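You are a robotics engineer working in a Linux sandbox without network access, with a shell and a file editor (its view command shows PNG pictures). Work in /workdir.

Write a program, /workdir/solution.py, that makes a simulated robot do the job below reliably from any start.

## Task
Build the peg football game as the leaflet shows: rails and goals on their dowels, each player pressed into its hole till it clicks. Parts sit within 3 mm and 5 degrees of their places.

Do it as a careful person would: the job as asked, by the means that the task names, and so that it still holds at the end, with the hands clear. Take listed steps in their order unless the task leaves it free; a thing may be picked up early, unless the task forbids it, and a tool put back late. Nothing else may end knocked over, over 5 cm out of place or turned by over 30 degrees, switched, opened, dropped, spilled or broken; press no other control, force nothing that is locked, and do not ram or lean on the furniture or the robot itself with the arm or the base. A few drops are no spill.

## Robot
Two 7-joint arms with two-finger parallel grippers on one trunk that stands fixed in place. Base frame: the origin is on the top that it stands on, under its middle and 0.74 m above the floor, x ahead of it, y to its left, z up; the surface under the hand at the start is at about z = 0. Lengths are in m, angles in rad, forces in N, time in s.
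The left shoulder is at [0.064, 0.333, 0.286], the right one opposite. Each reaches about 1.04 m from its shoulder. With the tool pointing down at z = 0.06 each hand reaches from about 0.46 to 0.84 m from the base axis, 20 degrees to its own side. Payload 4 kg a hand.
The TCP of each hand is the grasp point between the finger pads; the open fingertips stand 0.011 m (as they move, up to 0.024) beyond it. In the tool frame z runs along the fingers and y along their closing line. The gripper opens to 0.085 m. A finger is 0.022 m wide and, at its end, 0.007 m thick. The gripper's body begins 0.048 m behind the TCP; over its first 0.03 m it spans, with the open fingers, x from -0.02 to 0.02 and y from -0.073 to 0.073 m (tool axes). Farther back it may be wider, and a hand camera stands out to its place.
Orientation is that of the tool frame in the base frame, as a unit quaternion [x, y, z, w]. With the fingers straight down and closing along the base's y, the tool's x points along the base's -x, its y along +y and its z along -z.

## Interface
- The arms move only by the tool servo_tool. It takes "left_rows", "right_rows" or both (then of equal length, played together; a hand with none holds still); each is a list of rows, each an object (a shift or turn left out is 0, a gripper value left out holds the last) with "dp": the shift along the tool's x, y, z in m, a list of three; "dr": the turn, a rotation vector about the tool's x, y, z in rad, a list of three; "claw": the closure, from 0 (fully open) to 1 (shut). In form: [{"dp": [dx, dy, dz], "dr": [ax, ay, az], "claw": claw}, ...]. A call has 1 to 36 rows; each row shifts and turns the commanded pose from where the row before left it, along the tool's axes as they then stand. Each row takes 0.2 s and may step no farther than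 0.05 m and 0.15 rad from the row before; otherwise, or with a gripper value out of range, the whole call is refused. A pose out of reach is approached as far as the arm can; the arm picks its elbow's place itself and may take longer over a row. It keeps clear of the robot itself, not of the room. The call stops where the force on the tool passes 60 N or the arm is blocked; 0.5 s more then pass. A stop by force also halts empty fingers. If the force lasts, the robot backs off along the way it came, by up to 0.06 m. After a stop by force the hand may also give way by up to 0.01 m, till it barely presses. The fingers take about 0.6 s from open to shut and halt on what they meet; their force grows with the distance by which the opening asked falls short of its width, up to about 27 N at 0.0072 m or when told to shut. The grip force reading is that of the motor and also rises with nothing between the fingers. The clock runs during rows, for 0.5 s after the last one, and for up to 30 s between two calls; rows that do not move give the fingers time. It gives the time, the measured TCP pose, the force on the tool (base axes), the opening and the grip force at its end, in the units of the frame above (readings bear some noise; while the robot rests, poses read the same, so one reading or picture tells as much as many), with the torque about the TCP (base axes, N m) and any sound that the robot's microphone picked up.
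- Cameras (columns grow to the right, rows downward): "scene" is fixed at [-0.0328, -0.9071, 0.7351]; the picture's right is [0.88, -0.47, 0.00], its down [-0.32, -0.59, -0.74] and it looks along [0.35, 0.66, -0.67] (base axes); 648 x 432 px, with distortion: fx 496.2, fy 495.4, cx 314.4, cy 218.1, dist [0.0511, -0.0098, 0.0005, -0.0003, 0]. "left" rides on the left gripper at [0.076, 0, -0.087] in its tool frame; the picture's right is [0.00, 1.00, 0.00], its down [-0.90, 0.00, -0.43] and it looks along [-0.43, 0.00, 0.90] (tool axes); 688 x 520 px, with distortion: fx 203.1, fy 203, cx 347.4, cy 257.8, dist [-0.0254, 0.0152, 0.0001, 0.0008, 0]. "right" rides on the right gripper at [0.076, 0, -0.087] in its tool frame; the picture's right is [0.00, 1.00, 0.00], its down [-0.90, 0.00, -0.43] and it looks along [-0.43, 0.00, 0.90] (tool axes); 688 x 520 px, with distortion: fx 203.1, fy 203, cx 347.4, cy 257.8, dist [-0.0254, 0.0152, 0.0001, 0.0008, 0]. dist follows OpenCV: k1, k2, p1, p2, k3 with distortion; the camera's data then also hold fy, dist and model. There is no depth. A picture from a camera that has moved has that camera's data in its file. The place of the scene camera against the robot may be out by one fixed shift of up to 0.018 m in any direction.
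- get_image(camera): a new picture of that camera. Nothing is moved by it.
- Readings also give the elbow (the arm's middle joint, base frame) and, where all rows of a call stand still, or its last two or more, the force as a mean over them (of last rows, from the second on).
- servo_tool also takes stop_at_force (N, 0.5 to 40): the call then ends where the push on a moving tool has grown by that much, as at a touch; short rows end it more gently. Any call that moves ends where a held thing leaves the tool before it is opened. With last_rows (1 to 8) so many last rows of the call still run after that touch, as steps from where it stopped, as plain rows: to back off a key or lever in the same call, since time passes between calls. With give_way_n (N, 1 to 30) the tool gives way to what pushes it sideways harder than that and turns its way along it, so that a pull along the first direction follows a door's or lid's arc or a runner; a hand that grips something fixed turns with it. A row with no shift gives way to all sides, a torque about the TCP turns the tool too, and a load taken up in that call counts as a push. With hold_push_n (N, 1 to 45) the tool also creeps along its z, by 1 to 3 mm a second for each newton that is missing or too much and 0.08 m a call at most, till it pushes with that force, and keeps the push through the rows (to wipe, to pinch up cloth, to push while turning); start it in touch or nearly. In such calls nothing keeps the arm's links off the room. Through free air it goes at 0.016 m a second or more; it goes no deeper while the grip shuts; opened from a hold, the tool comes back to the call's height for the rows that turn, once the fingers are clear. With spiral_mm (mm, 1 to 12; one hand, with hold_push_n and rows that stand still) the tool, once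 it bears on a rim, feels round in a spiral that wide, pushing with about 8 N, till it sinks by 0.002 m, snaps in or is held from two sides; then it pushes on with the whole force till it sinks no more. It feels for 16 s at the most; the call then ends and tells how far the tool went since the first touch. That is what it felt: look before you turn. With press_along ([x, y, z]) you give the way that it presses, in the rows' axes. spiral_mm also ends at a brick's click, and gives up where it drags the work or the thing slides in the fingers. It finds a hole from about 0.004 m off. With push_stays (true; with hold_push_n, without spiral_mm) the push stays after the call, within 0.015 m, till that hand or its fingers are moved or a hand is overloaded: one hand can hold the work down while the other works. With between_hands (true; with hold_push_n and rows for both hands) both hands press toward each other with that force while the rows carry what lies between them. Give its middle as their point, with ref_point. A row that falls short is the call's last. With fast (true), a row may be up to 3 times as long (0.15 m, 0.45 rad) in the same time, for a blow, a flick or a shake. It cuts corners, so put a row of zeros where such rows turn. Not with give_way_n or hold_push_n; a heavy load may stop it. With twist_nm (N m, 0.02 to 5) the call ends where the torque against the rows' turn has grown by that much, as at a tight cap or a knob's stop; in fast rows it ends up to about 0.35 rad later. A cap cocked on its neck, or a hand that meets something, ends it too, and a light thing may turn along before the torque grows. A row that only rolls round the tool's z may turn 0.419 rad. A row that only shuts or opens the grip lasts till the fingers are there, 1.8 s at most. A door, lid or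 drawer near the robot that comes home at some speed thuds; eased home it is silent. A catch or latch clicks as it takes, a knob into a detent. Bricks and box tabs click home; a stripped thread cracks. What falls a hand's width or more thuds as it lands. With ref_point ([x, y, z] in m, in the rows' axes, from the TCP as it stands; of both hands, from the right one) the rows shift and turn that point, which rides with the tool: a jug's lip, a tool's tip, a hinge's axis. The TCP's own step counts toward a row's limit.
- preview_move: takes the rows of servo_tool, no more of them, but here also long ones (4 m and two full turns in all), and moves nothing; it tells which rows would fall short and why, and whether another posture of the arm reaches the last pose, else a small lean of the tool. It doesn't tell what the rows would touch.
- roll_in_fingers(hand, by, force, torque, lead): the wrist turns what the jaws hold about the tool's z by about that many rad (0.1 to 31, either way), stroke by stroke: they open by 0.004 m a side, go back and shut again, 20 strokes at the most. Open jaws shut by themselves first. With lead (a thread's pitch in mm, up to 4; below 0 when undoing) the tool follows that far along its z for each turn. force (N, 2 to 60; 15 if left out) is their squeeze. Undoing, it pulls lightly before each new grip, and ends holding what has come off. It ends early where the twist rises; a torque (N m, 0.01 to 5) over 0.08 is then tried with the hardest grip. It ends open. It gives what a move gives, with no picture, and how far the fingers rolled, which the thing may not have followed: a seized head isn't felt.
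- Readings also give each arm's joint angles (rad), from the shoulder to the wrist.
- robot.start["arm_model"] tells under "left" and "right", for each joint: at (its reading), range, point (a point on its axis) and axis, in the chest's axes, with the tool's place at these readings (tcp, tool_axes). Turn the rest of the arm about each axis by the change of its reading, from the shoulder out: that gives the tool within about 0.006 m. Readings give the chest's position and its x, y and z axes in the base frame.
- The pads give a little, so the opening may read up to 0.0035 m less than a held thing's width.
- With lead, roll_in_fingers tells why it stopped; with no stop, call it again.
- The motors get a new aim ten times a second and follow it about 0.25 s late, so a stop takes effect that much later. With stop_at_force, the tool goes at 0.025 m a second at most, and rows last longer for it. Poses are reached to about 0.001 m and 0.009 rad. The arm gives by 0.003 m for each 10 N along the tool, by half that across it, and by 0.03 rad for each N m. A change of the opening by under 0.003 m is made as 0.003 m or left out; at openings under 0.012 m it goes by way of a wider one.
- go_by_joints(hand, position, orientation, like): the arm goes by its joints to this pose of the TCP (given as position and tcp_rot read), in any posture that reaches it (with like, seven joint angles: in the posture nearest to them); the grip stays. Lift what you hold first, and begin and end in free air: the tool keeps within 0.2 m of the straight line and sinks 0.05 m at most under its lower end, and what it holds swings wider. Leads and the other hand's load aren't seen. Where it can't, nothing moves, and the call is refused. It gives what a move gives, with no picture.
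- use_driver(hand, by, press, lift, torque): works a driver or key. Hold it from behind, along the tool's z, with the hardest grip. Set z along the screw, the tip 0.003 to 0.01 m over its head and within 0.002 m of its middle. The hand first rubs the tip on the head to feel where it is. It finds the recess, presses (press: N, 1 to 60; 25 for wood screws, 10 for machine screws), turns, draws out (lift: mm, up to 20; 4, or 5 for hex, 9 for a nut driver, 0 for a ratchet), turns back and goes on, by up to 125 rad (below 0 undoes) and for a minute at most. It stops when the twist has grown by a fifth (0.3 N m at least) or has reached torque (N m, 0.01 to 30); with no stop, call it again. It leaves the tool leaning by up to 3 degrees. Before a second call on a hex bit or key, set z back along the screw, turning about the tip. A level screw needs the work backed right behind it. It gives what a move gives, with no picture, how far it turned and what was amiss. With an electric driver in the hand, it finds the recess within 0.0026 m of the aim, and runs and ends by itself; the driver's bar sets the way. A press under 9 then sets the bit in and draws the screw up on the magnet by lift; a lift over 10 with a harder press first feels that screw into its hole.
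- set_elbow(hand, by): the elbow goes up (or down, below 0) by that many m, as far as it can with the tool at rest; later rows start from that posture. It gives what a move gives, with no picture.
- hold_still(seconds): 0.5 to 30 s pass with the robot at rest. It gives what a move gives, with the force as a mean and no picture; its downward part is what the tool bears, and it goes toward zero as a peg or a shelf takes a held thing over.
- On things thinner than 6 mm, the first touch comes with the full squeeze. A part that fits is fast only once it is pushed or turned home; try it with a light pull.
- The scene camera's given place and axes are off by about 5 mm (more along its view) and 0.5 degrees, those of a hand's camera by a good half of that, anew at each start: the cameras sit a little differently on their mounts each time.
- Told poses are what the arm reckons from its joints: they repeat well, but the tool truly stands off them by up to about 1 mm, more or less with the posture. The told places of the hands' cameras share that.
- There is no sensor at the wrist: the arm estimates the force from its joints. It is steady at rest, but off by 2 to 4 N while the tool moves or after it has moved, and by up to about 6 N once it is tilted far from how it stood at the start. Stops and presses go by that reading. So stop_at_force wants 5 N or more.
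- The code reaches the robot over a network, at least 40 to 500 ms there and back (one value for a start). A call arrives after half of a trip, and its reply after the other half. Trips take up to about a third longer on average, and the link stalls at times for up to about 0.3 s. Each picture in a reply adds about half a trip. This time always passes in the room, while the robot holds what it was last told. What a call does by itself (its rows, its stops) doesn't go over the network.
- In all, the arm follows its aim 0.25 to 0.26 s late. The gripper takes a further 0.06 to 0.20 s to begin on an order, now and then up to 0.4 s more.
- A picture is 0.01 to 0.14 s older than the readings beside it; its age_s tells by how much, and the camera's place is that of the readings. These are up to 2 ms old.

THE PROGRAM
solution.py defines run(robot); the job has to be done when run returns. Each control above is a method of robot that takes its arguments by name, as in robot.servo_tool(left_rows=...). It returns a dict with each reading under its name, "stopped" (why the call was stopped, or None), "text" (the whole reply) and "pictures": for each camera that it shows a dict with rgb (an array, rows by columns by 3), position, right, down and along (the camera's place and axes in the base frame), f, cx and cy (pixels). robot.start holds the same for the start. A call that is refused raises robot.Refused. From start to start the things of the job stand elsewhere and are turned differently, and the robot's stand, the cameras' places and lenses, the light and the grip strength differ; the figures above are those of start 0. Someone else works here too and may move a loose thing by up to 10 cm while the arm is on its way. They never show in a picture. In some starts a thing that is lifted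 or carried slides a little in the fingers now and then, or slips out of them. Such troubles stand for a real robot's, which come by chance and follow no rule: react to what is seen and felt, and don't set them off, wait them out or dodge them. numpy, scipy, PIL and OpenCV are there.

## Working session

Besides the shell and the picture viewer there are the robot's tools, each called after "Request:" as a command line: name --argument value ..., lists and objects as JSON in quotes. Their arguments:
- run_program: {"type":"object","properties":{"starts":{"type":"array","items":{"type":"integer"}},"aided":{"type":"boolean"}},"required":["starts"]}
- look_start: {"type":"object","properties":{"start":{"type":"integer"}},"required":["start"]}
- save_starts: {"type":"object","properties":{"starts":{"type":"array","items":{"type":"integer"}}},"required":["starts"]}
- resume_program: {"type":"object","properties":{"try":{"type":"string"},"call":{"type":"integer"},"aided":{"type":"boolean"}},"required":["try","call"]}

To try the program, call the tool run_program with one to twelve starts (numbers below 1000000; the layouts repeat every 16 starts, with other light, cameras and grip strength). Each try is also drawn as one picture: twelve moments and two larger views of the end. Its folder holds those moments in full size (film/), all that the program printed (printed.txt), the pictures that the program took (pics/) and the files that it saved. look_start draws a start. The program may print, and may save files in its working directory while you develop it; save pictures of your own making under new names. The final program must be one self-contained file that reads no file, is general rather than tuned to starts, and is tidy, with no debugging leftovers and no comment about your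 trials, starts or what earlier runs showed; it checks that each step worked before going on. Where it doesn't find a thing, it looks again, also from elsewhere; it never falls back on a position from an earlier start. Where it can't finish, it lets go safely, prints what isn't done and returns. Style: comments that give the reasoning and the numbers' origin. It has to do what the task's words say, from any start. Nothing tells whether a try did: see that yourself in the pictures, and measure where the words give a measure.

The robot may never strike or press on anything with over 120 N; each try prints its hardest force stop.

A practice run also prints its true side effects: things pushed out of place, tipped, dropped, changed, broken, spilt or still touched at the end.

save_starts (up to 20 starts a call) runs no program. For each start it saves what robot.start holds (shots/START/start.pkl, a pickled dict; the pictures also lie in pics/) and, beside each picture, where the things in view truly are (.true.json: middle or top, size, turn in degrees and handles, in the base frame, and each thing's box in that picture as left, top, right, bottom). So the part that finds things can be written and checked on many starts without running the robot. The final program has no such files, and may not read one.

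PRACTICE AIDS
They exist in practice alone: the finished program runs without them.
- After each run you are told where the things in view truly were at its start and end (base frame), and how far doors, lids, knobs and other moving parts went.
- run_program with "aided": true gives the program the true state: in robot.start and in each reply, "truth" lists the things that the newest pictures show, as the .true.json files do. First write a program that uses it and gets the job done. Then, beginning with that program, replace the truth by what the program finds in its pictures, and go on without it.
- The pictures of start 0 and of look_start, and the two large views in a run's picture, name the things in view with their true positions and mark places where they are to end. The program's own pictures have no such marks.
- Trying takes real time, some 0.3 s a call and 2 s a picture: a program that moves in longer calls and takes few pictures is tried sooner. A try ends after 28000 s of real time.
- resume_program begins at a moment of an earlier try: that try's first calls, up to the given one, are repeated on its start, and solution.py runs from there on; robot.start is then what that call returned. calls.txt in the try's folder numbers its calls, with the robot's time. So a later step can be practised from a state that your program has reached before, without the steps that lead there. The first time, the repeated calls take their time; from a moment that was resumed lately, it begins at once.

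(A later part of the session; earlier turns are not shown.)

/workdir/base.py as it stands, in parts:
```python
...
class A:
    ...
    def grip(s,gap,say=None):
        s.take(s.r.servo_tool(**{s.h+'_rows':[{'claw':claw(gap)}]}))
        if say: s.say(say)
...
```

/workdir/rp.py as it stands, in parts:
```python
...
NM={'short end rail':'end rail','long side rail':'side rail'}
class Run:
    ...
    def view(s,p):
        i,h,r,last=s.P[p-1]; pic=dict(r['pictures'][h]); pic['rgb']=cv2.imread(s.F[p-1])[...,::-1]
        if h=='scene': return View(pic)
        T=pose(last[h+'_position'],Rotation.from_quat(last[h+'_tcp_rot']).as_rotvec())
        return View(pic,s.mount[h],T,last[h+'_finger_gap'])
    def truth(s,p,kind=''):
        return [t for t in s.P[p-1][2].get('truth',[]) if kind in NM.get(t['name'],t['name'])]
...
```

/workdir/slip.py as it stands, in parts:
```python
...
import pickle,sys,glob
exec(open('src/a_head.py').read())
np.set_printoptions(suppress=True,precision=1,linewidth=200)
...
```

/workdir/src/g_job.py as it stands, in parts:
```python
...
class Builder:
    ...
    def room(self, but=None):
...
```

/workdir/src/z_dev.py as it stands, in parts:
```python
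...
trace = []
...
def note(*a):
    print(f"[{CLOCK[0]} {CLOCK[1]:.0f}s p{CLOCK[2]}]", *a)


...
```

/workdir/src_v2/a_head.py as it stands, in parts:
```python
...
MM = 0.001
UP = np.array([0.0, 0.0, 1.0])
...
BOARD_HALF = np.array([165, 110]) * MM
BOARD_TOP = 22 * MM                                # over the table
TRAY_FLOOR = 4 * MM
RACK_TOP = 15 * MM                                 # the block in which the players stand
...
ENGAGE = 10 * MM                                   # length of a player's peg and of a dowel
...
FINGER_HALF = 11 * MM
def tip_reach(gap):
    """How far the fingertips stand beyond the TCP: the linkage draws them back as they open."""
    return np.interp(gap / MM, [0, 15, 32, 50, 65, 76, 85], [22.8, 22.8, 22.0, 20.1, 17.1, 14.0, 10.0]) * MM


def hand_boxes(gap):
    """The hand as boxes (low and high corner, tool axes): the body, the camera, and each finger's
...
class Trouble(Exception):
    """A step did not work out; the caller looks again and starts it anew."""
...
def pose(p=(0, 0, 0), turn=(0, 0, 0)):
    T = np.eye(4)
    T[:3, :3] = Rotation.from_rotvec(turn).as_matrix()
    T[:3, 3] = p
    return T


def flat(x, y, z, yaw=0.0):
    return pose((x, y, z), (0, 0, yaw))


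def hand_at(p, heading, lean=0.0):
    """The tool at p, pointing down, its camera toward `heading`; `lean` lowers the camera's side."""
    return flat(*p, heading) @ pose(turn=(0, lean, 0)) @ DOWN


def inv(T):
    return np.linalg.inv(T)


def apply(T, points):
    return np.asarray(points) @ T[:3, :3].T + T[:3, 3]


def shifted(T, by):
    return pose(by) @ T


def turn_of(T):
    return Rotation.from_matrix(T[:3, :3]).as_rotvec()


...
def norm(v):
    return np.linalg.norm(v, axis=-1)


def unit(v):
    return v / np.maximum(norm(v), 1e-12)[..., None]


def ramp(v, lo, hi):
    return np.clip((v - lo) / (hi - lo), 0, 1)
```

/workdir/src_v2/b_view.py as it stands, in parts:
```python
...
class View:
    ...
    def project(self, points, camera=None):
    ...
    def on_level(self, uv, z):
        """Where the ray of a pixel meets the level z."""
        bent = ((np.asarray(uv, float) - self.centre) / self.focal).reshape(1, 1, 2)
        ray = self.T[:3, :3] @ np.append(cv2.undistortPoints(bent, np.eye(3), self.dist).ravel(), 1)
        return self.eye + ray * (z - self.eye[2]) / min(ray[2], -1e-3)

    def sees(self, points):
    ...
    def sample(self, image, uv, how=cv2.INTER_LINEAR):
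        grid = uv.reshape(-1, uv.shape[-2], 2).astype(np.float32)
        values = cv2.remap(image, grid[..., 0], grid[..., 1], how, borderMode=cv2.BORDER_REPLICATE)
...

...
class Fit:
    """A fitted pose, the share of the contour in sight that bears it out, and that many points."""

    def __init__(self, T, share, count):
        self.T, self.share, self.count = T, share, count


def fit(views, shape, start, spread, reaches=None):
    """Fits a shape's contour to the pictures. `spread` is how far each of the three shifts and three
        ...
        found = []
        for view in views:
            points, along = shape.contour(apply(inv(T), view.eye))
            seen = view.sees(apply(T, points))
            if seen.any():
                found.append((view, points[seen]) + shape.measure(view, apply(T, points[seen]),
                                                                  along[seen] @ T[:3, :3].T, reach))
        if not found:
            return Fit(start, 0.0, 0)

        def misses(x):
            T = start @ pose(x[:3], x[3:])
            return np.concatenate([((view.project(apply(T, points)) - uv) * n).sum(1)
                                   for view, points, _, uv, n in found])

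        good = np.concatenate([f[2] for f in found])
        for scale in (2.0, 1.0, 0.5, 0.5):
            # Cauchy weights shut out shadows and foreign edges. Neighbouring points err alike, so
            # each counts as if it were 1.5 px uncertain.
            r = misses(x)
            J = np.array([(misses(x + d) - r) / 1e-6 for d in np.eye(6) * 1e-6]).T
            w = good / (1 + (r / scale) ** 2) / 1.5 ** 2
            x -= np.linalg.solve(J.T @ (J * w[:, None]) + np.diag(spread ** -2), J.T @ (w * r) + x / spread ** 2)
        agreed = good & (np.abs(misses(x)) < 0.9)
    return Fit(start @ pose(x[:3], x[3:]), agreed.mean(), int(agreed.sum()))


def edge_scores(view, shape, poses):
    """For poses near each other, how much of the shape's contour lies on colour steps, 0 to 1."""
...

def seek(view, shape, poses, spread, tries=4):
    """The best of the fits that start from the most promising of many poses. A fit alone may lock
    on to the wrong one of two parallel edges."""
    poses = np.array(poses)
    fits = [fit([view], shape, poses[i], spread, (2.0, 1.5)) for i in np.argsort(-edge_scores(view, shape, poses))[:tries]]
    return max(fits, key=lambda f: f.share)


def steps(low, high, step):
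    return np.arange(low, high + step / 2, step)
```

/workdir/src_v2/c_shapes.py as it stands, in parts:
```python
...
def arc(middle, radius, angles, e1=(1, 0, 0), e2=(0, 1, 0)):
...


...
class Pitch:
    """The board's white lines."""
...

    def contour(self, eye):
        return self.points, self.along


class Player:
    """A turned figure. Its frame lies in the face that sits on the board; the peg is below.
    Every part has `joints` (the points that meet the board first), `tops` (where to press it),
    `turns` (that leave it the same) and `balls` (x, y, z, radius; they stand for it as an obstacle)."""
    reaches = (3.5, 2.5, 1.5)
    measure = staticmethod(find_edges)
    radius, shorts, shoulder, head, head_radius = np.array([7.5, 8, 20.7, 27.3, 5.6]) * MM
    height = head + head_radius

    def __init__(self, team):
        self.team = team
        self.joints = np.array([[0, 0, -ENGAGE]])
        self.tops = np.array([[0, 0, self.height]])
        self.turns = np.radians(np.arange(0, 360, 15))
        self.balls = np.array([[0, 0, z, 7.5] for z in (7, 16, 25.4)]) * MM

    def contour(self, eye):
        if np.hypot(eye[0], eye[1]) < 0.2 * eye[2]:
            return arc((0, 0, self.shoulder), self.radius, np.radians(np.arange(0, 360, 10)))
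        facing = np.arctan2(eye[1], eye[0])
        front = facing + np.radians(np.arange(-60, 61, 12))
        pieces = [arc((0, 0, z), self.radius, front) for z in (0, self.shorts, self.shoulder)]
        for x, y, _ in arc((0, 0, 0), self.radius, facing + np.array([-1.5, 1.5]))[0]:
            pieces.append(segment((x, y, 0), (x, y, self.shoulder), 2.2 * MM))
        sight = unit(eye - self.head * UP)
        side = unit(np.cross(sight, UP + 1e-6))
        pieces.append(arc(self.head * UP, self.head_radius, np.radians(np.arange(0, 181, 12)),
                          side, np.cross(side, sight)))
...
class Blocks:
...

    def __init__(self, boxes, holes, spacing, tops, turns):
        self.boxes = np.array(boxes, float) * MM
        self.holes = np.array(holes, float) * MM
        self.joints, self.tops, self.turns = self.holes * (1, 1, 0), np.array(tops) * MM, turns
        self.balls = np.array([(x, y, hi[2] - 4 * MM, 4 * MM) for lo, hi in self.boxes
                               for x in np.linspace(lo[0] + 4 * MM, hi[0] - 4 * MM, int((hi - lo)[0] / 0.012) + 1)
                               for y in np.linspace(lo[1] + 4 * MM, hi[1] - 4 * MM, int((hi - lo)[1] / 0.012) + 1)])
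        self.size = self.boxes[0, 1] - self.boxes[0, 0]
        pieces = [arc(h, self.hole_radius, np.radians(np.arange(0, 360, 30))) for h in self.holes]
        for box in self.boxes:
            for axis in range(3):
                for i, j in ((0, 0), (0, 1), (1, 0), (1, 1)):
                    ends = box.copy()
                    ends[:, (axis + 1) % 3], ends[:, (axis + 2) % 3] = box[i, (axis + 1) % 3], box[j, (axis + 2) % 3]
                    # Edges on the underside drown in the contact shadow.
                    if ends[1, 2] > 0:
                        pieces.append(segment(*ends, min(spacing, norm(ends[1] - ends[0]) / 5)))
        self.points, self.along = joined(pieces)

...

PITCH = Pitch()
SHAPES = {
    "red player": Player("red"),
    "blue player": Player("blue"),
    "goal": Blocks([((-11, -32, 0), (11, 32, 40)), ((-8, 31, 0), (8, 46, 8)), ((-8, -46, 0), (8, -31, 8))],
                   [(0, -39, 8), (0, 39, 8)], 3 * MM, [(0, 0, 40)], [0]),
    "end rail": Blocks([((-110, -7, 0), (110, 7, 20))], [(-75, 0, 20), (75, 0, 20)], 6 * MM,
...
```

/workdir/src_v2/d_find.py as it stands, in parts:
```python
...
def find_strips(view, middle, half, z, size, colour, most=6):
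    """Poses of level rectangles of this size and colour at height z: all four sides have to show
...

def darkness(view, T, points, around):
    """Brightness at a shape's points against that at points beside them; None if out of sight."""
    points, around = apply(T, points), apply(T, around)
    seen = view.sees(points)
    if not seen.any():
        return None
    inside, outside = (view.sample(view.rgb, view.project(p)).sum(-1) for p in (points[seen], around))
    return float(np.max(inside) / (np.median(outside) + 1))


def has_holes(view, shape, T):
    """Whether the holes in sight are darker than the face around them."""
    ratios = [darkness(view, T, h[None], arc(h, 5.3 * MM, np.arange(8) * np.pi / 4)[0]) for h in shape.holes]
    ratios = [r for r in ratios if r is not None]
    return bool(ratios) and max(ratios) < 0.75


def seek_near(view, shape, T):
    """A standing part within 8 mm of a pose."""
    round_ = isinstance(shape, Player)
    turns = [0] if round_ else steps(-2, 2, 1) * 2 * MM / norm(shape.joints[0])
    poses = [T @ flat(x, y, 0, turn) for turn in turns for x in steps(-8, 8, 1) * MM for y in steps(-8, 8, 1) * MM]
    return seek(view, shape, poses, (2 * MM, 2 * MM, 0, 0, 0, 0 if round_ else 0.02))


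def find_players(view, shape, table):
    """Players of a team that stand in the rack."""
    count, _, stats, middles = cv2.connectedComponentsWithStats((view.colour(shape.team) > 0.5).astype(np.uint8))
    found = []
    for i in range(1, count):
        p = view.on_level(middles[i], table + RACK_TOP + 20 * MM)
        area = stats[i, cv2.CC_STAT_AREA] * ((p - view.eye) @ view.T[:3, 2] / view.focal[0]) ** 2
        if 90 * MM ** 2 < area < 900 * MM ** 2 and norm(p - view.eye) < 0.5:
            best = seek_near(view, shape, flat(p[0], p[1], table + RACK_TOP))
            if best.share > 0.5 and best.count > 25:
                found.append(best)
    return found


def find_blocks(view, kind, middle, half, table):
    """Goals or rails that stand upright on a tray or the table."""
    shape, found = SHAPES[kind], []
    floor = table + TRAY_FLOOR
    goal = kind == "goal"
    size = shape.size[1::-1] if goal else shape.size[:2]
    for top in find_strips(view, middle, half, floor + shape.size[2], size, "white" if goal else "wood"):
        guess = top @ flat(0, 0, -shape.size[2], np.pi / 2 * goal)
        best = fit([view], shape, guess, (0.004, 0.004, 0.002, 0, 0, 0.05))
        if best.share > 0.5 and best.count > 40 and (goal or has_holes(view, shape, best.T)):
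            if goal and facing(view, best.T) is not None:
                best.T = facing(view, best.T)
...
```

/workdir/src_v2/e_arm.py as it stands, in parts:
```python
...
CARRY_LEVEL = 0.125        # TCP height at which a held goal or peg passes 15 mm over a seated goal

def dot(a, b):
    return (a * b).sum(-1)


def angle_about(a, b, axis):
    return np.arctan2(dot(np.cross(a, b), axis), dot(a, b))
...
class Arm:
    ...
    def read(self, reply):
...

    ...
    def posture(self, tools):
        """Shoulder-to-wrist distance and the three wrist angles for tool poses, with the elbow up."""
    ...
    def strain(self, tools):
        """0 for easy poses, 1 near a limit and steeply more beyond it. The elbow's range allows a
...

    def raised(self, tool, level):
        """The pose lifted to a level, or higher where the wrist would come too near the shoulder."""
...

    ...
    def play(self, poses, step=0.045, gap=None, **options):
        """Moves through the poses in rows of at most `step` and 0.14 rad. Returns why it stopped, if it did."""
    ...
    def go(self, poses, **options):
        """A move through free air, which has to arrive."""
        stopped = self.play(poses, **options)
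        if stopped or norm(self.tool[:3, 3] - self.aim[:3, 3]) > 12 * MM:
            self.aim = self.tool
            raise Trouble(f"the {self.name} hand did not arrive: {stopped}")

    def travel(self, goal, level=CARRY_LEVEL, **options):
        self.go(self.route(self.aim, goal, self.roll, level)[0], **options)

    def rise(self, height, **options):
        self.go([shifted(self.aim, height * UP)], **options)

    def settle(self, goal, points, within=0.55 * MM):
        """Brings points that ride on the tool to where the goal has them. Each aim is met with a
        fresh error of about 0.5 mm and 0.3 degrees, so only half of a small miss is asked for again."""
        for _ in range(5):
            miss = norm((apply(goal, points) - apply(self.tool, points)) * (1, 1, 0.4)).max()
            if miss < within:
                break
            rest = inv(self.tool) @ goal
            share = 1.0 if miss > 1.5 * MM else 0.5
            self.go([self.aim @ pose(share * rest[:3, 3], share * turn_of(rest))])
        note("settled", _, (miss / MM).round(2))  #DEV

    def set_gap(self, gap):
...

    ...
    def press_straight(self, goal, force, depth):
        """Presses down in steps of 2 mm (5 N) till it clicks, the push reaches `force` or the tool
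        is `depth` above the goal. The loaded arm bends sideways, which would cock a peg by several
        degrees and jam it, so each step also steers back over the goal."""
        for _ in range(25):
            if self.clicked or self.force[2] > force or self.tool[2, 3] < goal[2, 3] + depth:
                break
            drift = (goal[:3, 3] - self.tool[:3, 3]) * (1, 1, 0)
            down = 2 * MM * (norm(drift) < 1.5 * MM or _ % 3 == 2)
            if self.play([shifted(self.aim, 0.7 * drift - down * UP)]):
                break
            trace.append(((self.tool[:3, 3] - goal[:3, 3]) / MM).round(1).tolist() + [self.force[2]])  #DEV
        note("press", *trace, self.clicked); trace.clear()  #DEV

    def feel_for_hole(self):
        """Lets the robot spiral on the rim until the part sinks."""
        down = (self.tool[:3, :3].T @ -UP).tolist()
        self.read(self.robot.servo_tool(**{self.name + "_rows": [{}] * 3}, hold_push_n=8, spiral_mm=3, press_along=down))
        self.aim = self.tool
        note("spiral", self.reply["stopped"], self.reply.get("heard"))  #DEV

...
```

```bash
cd /workdir && python3 - <<'E'
exec(open('rp.py').read())
R=Run('011_start21')
ims=[]
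for p in (92,93,98,104):
    ims.append(cv2.imread(R.F[p-1]))
cv2.imwrite('v/a.png',np.vstack([np.hstack(ims[:2]),np.hstack(ims[2:])]))
E
```

```text
(no output)
```

View /workdir/v/a.png

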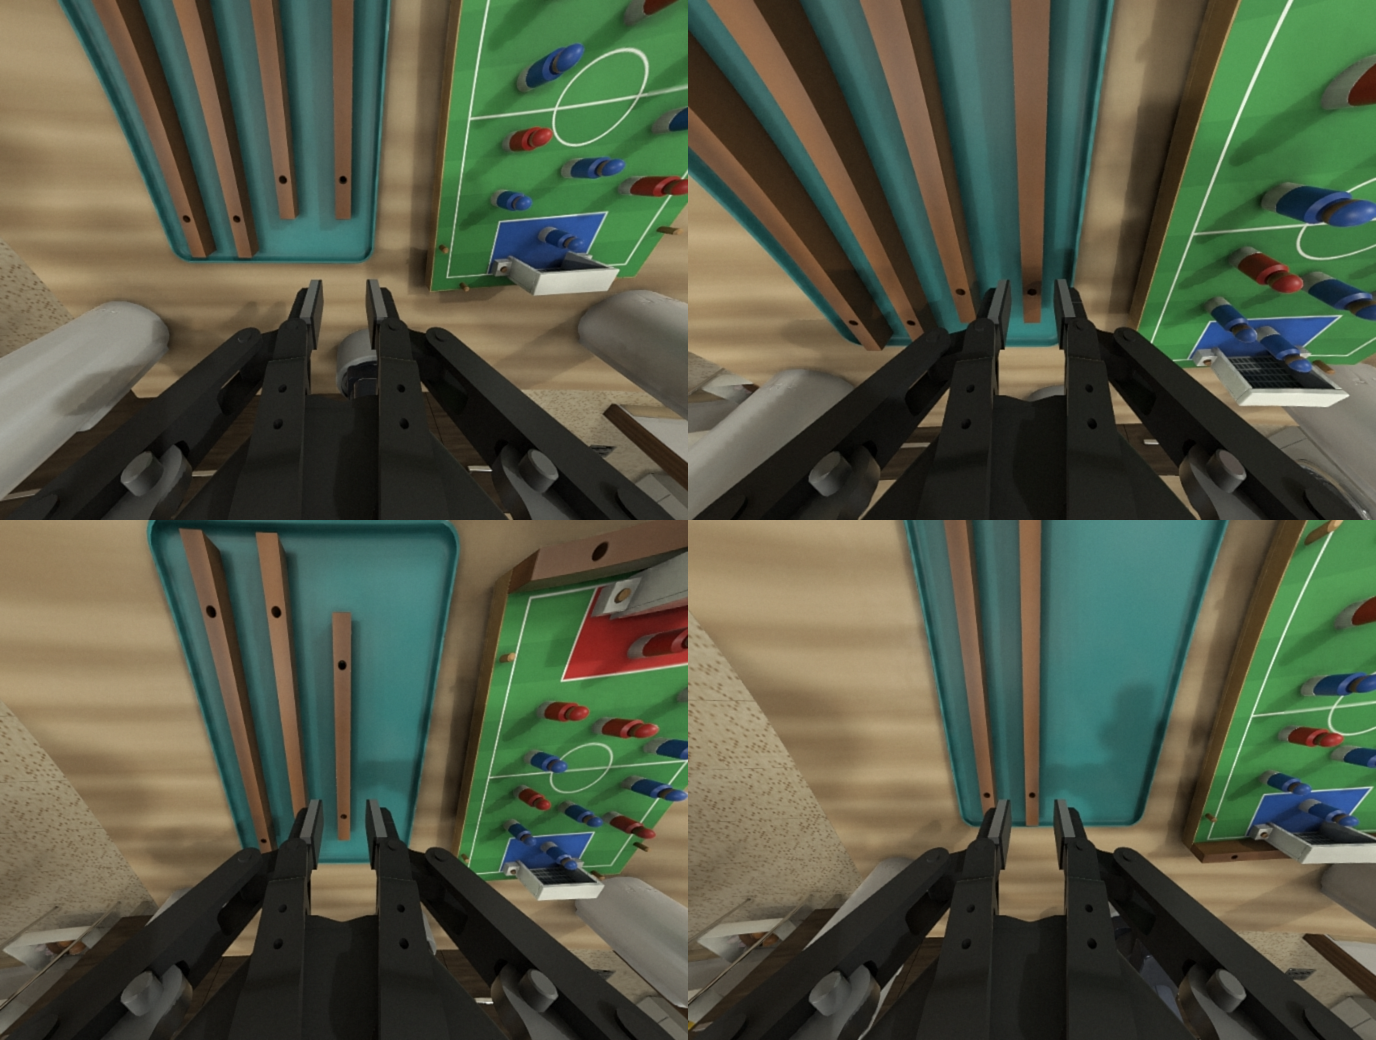

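```bash
cd /workdir && cat > t5.py <<'E'
exec(open('rp.py').read())
res=[]
for run in sorted(glob.glob('keep/011*')):
    R=Run(run[5:])
    for p in range(70,len(R.P)+1):
        i,h,r,last=R.P[p-1]
        if abs(last[h+'_finger_gap']-0.014)>0.0008: continue
        tp=np.array(last[h+'_position'])
        rs=[t for t in R.truth(p,'rail') if norm(np.array(t['centre'])-tp)<0.09 and t['centre'][2]>0.035]
        if not rs: continue
        t=min(rs,key=lambda t:abs(t['centre'][2]+0.017-tp[2])); v=R.view(p); sh=SHAPES[NM[t['name']]]
        T=flat(*(np.array(t['centre'])-0.01*UP),np.radians(t['yaw']))
        if t['tilt']>1.0: continue
        row=[]
        f0=fit([v],sh,T,(.001,.001,0,0,0,.02))
        g=apply(inv(f0.T),tp)*(1,0,0)+0.012*UP
        for dz,dp in ((0,0),(0.005,0),(0,0.06),(0.012,0)):
            T0=f0.T@pose(g)@pose((0.0003,0.0003,dz),(0,dp,0))@pose(-g)
            poses=[T0@pose(g)@pose((0,0,-s),(0,q,0))@pose(-g) for s in steps(-1,16,1)*MM for q in np.radians(steps(-9,9,1.5))]
            f=seek(v,sh,poses,(0.3*MM,0.4*MM,2*MM,0,0.01,0.005),6); c=inv(f0.T)@f.T
            row+=[(apply(c,g)-g)[2]/MM,np.degrees(turn_of(c)[1]),f.share]
        res.append(row+[len(sh.points),g[0]/MM,tp[2]/MM,int(run[-2:]),p])
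res=np.array(res); print(len(res))
for q in (0,5,50,95,100): print(q,np.percentile(res[:,:12],q,axis=0))
print(res[(np.abs(res[:,0])>2)|(np.abs(res[:,1])>2)][:,[0,1,2,12,13,14,15,16]])
E
time python3 t5.py
```

```text
53
0 [-6.61 -4.61  0.64 -8.39 -6.04  0.62 -6.54 -5.68  0.66 -4.47 -3.09  0.6 ]
5 [-4.89 -3.09  0.72 -5.01 -3.69  0.67 -6.02 -5.57  0.73 -3.82 -3.02  0.7 ]
50 [ 0.4  -0.14  0.88  0.4  -0.12  0.88  0.15 -1.06  0.89  0.49 -0.12  0.88]
95 [ 1.41  1.25  0.97  3.54  2.09  0.97  1.41  0.43  0.95 10.88  5.94  0.96]
100 [ 2.27  1.43  0.98  5.82  9.11  0.98  2.47  0.55  0.98 11.59  7.39  0.98]
[[ -0.19  -2.86   0.85 126.    65.2   65.9   21.   102.  ]
 [ -4.93  -3.09   0.97 154.     0.27 123.9   21.   107.  ]
 [ -3.41  -3.09   0.82 154.     0.45  73.3   21.   108.  ]
 [ -2.52  -2.92   0.9  154.     3.36 125.4   21.   113.  ]
 [ -2.03  -2.85   0.9  154.     3.32  75.7   21.   114.  ]
 [ -4.88  -2.99   0.88 154.     0.16 125.6   23.   118.  ]
 [ -2.16  -1.55   0.82 154.    -0.19  76.4   23.   119.  ]
 [ -4.81  -2.98   0.88 154.    -1.04 125.8   23.   124.  ]
 [ -2.44  -3.09   0.64 154.    -0.96  67.1   23.   127.  ]
 [ -2.37  -1.55   0.89 154.     0.22 125.4   25.   112.  ]
 [ -3.76  -2.84   0.89 154.     2.37 124.5   25.   118.  ]
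 [  2.27   1.43   0.87 126.   -75.14 127.2   27.   100.  ]
 [ -6.61  -4.61   0.88 154.    -0.5   74.3   27.   114.  ]
 [ -2.68  -1.55   0.76 154.    -0.2  124.4   30.   120.  ]
 [ -4.9   -3.     0.73 154.    -0.3   73.8   30.   121.  ]
 [ -3.72  -3.02   0.91 154.     0.02 124.6   30.   128.  ]
 [ -3.92  -3.02   0.88 154.     0.27  75.8   30.   129.  ]]
real	0m11.829s
user	0m11.607s
sys	0m0.123s
```

```bash
cd /workdir && python3 - <<'E'
import re
def sub(f,a,b,n=1):
    s=open(f).read(); assert s.count(a)>=1,(f,a); open(f,'w').write(s.replace(a,b) if n==0 else s.replace(a,b,n))
# head
sub('src/a_head.py','''def inv(T):''','''def about(point, move):
    """A move whose turn is about a point."""
    return pose(point) @ move @ pose(-np.asarray(point))


def inv(T):''')
sub('src/a_head.py','''def unit(v):''','''def dot(a, b):
    return (a * b).sum(-1)


def unit(v):''')
sub('src/a_head.py','''def ramp(v, lo, hi):
    return np.clip((v - lo) / (hi - lo), 0, 1)
''','''def ramp(v, lo, hi):
    return np.clip((v - lo) / (hi - lo), 0, 1)


def steps(low, high, step):
    return np.arange(low, high + step / 2, step)
''')
sub('src/b_view.py','''

def steps(low, high, step):
    return np.arange(low, high + step / 2, step)
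''','')
sub('src/b_view.py','''    """A fitted pose, the share of the contour in sight that bears it out, and that many points."""

    def __init__(self, T, share, count):
        self.T, self.share, self.count = T, share, count''','''    """A fitted pose, how many contour points are in sight, and the share of them that bear it out."""

    def __init__(self, T, count, share):
        self.T, self.count, self.share = T, count, share''')
sub('src/b_view.py','return Fit(start, 0.0, 0)','return Fit(start, 0, 0.0)')
sub('src/b_view.py','agreed.mean(), int(agreed.sum()))','len(agreed), agreed.mean())')
sub('src/b_view.py','''def seek(view, shape, poses, spread, tries=4):''','''def seek(views, shape, poses, spread, tries=4):''')
sub('src/b_view.py','''    fits = [fit([view], shape, poses[i], spread, (2.0, 1.5)) for i in np.argsort(-edge_scores(view, shape, poses))[:tries]]
    return max(fits, key=lambda f: f.share)''','''    scores = sum(edge_scores(view, shape, poses) for view in views)
    fits = [fit(views, shape, poses[i], spread, (2.0, 1.5)) for i in np.argsort(-scores)[:tries]]
    return max(fits, key=lambda f: f.share)''')
# shapes
s=open('src/c_shapes.py').read()
i=s.index('class Player:'); j=s.index('    def contour(self, eye):\n        if np.hypot')
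s=s[:i]+'''class Player:
    """A turned figure. Its frame lies in the face that sits on the board; the peg is below.

    Every part has `joints` (the points that meet the board first), `tops` (where to press it),
    `turns` (that leave it the same) and `balls` (x, y, z, radius; they stand for it as an obstacle).
    """
    sort = "player"
    reaches = (3.5, 2.5, 1.5)
    measure = staticmethod(find_edges)
    radius, shorts, shoulder, head, head_radius = np.array([7.5, 8, 20.7, 27.3, 5.6]) * MM
    height = head + head_radius

    def __init__(self, colour):
        self.name, self.colour = colour + " player", colour
        self.joints = np.array([[0, 0, -ENGAGE]])
        self.tops = np.array([[0, 0, self.height]])
        self.turns = np.radians(np.arange(0, 360, 15))
        self.balls = np.array([[0, 0, z, 7.5] for z in (7, 16, 25.4)]) * MM

'''+s[j:]
i=s.index('    def __init__(self, boxes, holes'); j=s.index('        self.balls = np.array([(x, y, hi[2]')
s=s[:i]+'''    def __init__(self, boxes, holes, spacing):
        self.boxes = np.array(boxes, float) * MM
        self.holes = np.array(holes, float) * MM
        self.joints = self.holes * (1, 1, 0)
        self.size = self.boxes[0, 1] - self.boxes[0, 0]
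        self.height = self.size[2]
'''+s[j:]
s=s.replace('''        self.size = self.boxes[0, 1] - self.boxes[0, 0]
        pieces = [arc(h''','''        pieces = [arc(h''')
i=s.index('PITCH = Pitch()')
s=s[:i]+'''class Goal(Blocks):
    name, sort, colour, turns = "goal", "goal", "white", [0]

    def __init__(self):
        super().__init__([((-11, -32, 0), (11, 32, 40)), ((-8, 31, 0), (8, 46, 8)), ((-8, -46, 0), (8, -31, 8))],
                         [(0, -39, 8), (0, 39, 8)], 3 * MM)
        self.tops = self.height * UP[None]


class Rail(Blocks):
    sort, colour, turns = "rail", "wood", [0, np.pi]

    def __init__(self, name, end, hole):
        super().__init__([((-end, -7, 0), (end, 7, 20))], [(-hole, 0, 20), (hole, 0, 20)], 6 * MM)
        self.name, self.tops = name, self.holes


PITCH = Pitch()
SHAPES = {shape.name: shape for shape in (Player("red"), Player("blue"), Goal(),
                                          Rail("end rail", 110, 75), Rail("side rail", 150.5, 110))}


'''
open('src/c_shapes.py','w').write('\n\n'+s.lstrip('\n'))
# find
s=open('src/d_find.py').read()
i=s.index('def darkness(')
s=s[:i]+'''def has_holes(view, shape, T):
    """Whether the holes in sight are darker than the face around them."""
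    ratios = []
    for hole in shape.holes:
        points = apply(T, np.vstack([hole, arc(hole, 5.3 * MM, np.arange(8) * np.pi / 4)[0]]))
        if view.sees(points)[0]:
            brightness = view.sample(view.rgb, view.project(points)).sum(-1)
            ratios.append(brightness[0] / (np.median(brightness[1:]) + 1))
    return bool(ratios) and max(ratios) < 0.75


def facing(view, T):
    """A goal's pose with its x toward the net, or None if neither broad side is in sight. The back
    is one white face, with steps under 0.1 in log colour; on the open side the posts stand out
    against the inside by 0.35 and more."""
    eye = apply(inv(T), view.eye)
    side = np.sign(eye[0])
    points = apply(T, np.array([[(11 * side, y, z) for z in range(8, 33, 3)] for y in (-30.3, -24, 30.3, 24)]) * MM)
    if abs(eye[0]) - 11 * MM < 0.2 * norm(eye) or not view.sees(points).all():
        return None
    colours = np.log(view.sample(view.rgb, view.project(points)) + 8)
    plain = np.median(norm(colours[::2] - colours[1::2]), axis=1).min() < 0.2
    note("facing", np.median(norm(colours[::2] - colours[1::2]), axis=1), side, round(norm(eye), 2)) if 0.1 < np.median(norm(colours[::2] - colours[1::2]), axis=1).min() < 0.35 else None  #DEV
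    return T if plain == (side > 0) else T @ flat(0, 0, 0, np.pi)


def seek_near(view, shape, T):
    """A standing part within 8 mm of a pose."""
    round_ = shape.sort == "player"
    turns = [0] if round_ else steps(-2, 2, 1) * 2 * MM / norm(shape.joints[0])
    poses = [T @ flat(x, y, 0, turn) for turn in turns for x in steps(-8, 8, 1) * MM for y in steps(-8, 8, 1) * MM]
    return seek([view], shape, poses, (2 * MM, 2 * MM, 0, 0, 0, 0 if round_ else 0.02))


def find_players(view, shape):
    """Players of a team that stand in the rack. A shirt covers 90 to 900 mm2, by the view's slant."""
    count, _, stats, middles = cv2.connectedComponentsWithStats((view.colour(shape.colour) > 0.5).astype(np.uint8))
    for i in range(1, count):
        p = view.on_level(middles[i], RACK_TOP + shape.shoulder)
        area = stats[i, cv2.CC_STAT_AREA] * ((p - view.eye) @ view.T[:3, 2] / view.focal[0]) ** 2
        if 90 * MM ** 2 < area < 900 * MM ** 2 and norm(p - view.eye) < 0.5:
            yield seek_near(view, shape, flat(p[0], p[1], RACK_TOP))


def find_blocks(view, shape):
    """Goals or rails that stand upright on a tray or the table."""
    goal = shape.sort == "goal"
    size = shape.size[1::-1] if goal else shape.size[:2]
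    for top in find_strips(view, view.eye, 0.8 * view.eye[2], TRAY_FLOOR + shape.height, size, shape.colour):
        best = fit([view], shape, top @ flat(0, 0, -shape.height, np.pi / 2 * goal), (0.004, 0.004, 0.002, 0, 0, 0.05))
        if goal or has_holes(view, shape, best.T):
            yield best


def find_standing(view, shape):
    """Poses of the upright parts of a kind within 40 degrees of straight below the camera."""
    kept = []
    finder = find_players if shape.sort == "player" else find_blocks
    for best in sorted(finder(view, shape), key=lambda f: -f.share):
        spot = best.T[:2, 3]
        if best.share > 0.65 and best.count > 35 and norm(spot - view.eye[:2]) < 0.8 * view.eye[2]:
            if all(norm(spot - T[:2, 3]) > 13 * MM for T in kept):
                kept.append(best.T)
    return kept
'''
open('src/d_find.py','w').write(s)
# arm
sub('src/e_arm.py','''def dot(a, b):
    return (a * b).sum(-1)


''','')
sub('src/e_arm.py','''        """A move through free air, which has to arrive."""
        stopped = self.play(poses, **options)
        if stopped or norm(self.tool[:3, 3] - self.aim[:3, 3]) > 12 * MM:
            self.aim = self.tool
            raise Trouble(f"the {self.name} hand did not arrive: {stopped}")
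''','''        """A move through free air, which has to arrive."""
        start = self.aim
        stopped = self.play(poses, **options)
        if stopped:
            raise Trouble(f"the {self.name} hand was stopped: {stopped}")
        if norm(self.tool[:3, 3] - self.aim[:3, 3]) > 12 * MM:
            # The robot keeps aiming at the pose that it fell short of; back in reach, both agree again.
            self.play(poses[-2::-1] + [start])
            self.aim = self.tool
            raise Trouble(f"the {self.name} hand did not arrive")

    def lower(self, goal):
        """A short way down where something may be in the way. 8 N is twice the force reading's error."""
        self.go([goal], step=0.005, stop_at_force=8)
''')
sub('src/e_arm.py','''        for _ in range(5):
            miss''','''        for _ in range(5):
            miss''')
sub('src/e_arm.py','''        note("settled", _, (miss / MM).round(2))  #DEV
''','''        note("settled", (miss / MM).round(2)) if miss > 1.2 * MM else None  #DEV
''')
sub('src/e_arm.py','''        for _ in range(25):''','''        for step in range(25):''')
sub('src/e_arm.py','_ % 3 == 2','step % 3 == 2')
sub('src/e_arm.py','''        note("press", *trace, self.clicked); trace.clear()  #DEV''','''        note("press", len(trace), trace[-2:], self.clicked); trace.clear()  #DEV''')
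sub('src/e_arm.py','''    def feel_for_hole(self):''','''    def let_go(self, opening):
        """The arm is unloaded first, or it would spring down as the fingers open."""
        self.go([shifted(self.aim, self.tool[:3, 3] - self.aim[:3, 3])])
        self.set_gap(opening)

    def feel_for_hole(self):''')
E
cat > src/f_plan.py <<'E'


# ------------------------------------------------------------------------------------------------
# Choosing hand and grip
# ------------------------------------------------------------------------------------------------
CAMERA_AHEAD = 76 * MM
CAMERA_BOX = np.array([(0.02, -0.046, -0.125), (0.1, 0.046, -0.072)])
LEANS = np.radians([0, 8, 15, 22, 30, -10, -20, -30])      # an upright tool cannot work near its shoulder
IMPOSSIBLE = 30.0                                          # cost above which a pose is not used
PADS_GIVE = 3.5 * MM                                       # the opening may read this much under a width


def corners(boxes):
    picks = np.array([(i, j, k) for i in (0, 1) for j in (0, 1) for k in (0, 1)])
    return np.concatenate([np.where(picks, hi, lo) for lo, hi in boxes])


def over_board(board, points, margin):
    return np.all(np.abs(apply(inv(board), points)[..., :2]) < BOARD_HALF + margin, -1)


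class Grip:
    """The tool's pose in a part's frame. The pads' middle line goes through `middle`, and their
    lowest corner stays `floor` above the part's base. `opening` is the gap on the way in and out."""

    def __init__(self, middle, floor, width, opening, heading, lean, cost=0.0):
        middle, floor = np.array(middle) * MM, floor * MM
        self.width, self.opening = width * MM, opening * MM
        along = (middle[2] - floor - FINGER_HALF * abs(np.sin(lean))) / np.cos(lean)
        self.tool = hand_at(middle, heading, lean) @ pose((0, 0, along - tip_reach(self.width)))
        self.cost = cost + 4 * lean ** 2


def grips_for(shape):
    """Sizes in mm. All grips leave 4 mm for slip before the fingers land on the board or a goal's tabs."""
    if shape.sort == "player":
        return [Grip((0, 0, 13), 4, 15, 30, 0, lean) for lean in LEANS]
    if shape.sort == "goal":
        return [Grip((0, 0, 30), 14, 64, opening, heading, lean, 0.3 * (heading == 0) + (80 - opening) / 8)
                for heading in (0, np.pi) for lean in LEANS for opening in (80, 72)]
    # A rail is best taken in its middle, but a seated goal bars the middle of an end rail. Off its
    # middle a rail droops unless the pads cover its whole height.
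    return [Grip((x, 0, 13), floor, 14, opening, 0, lean, abs(x) / 60 + (floor - 4) / 4 + (28 - opening) / 8)
            for x in (0, -30, 30, -55, 55, -62, 62, -70, 70) for lean in LEANS for opening in (28, 20)
            for floor in ((4, 10) if abs(x) <= 30 else (4,))]


class Room:
    """What the hand has to keep clear of: table and board, the parts (as balls), the mast at the
    origin, and the leaflet's stand, which leans back by 30 degrees from just behind the farthest part."""

    def __init__(self, board, balls, farthest):
        self.board, self.balls, self.farthest = board, balls, farthest

    def crowding(self, tools, gap):
        """0 for poses with 6 mm to spare all round, 2 at 2 mm, and steeply more when nearer."""
        boxes = np.concatenate([hand_boxes(gap), CAMERA_BOX[None]])
        outline = np.einsum("nij,pj->npi", tools[:, :3, :3], corners(boxes)) + tools[:, None, :3, 3]
        beyond = (outline[..., 0] - np.tan(np.pi / 6) * outline[..., 2]).max(1) - self.farthest
        cost = 3 * ramp(beyond, -0.03, 0.0) ** 2 + 300 * np.maximum(beyond, 0)
        cost += 3 * np.maximum(1 - (norm(outline[..., :2]).min(1) - 0.04) / 0.03, 0) ** 2
        height = (outline[..., 2] - BOARD_TOP * over_board(self.board, outline, 2 * MM)).min(1)
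        cost += 2 * np.maximum(1 - height / (2 * MM), 0) ** 4
        near = self.balls[norm(self.balls[:, None, :3] - tools[:, :3, 3]).min(1) < 0.13]
        if len(near):
            local = np.einsum("nji,nbj->nbi", tools[:, :3, :3], near[:, :3] - tools[:, None, :3, 3])[:, :, None]
            outside = np.maximum(boxes[:, 0] - local, local - boxes[:, 1])
            spare = (norm(np.maximum(outside, 0)) + np.minimum(outside.max(-1), 0)).min(2) - near[:, 3]
            cost += 2 * np.maximum((6 * MM - spare.min(1)) / (4 * MM), 0) ** 4
        return cost


def pose_costs(arm, room, tools, gap):
    """Cost of working at each pose, coming straight down to it from the carrying level."""
    tools = np.array(tools)
    above = np.array([arm.raised(T, CARRY_LEVEL) for T in tools])
    cost = np.maximum(arm.strain(tools), arm.strain(above)) + 0.04 * arm.posture(tools)[3] ** 2
    in_reach = cost < IMPOSSIBLE
    if in_reach.any():
        cost[in_reach] += np.maximum(*(room.crowding(pose(z * UP) @ tools[in_reach], gap) for z in (0, 0.015)))
    return cost


def best_turn(arm, room, shape, T, grip):
    """Among the turns that leave a part the same, the one that is easiest for a grip: cost and pose."""
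    turned = [T @ flat(0, 0, 0, turn) for turn in shape.turns]
    costs = pose_costs(arm, room, [part @ grip.tool for part in turned], grip.opening)
    return costs.min(), turned[int(costs.argmin())]
E
grep -n "did not arrive\|fall short\|fell short" runs/01*/printed.txt | cut -c1-250 | head
```

```text
runs/010_start17/printed.txt:252:[465 551s p107] preview left hand would fall short: row 11, 12 (row 11: the arm would meet the other arm; short by 0.043 m and 0.017 rad; no clear posture reaches the last pose from here; it does with the tool turned 
runs/010_start17/printed.txt:267:the end rail at (158, 0) mm on the board: the left hand did not arrive: None
runs/011_start18/printed.txt:236:the end rail at (158, 0) mm on the board: the right hand did not arrive: stopped in row 4 (right hand): the held thing left the tool; the commanded pose is now the measured one
runs/011_start18/printed.txt:246:[451 536s p106] preview left hand would fall short: row 11, 12 (row 11: the arm would meet the other arm; short by 0.062 m and 0.0 rad; no clear posture reaches the last pose from here; it does with the tool turned by
runs/011_start18/printed.txt:256:the end rail at (158, 0) mm on the board: the right hand did not arrive: None
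runs/011_start18/printed.txt:272:    raise Trouble(f"the {self.name} hand did not arrive: {stopped}")
runs/011_start18/printed.txt:273:<run_path>.Trouble: the right hand did not arrive: None
runs/011_start18/printed.txt:289:    raise Trouble(f"the {self.name} hand did not arrive: {stopped}")
runs/011_start18/printed.txt:290:<run_path>.Trouble: the right hand did not arrive: None
runs/011_start19/printed.txt:222:the end rail at (-158, 0) mm on the board: the right hand did not arrive: stopped in row 26 (right hand): the held thing left the tool; the commanded pose is now the measured one
```

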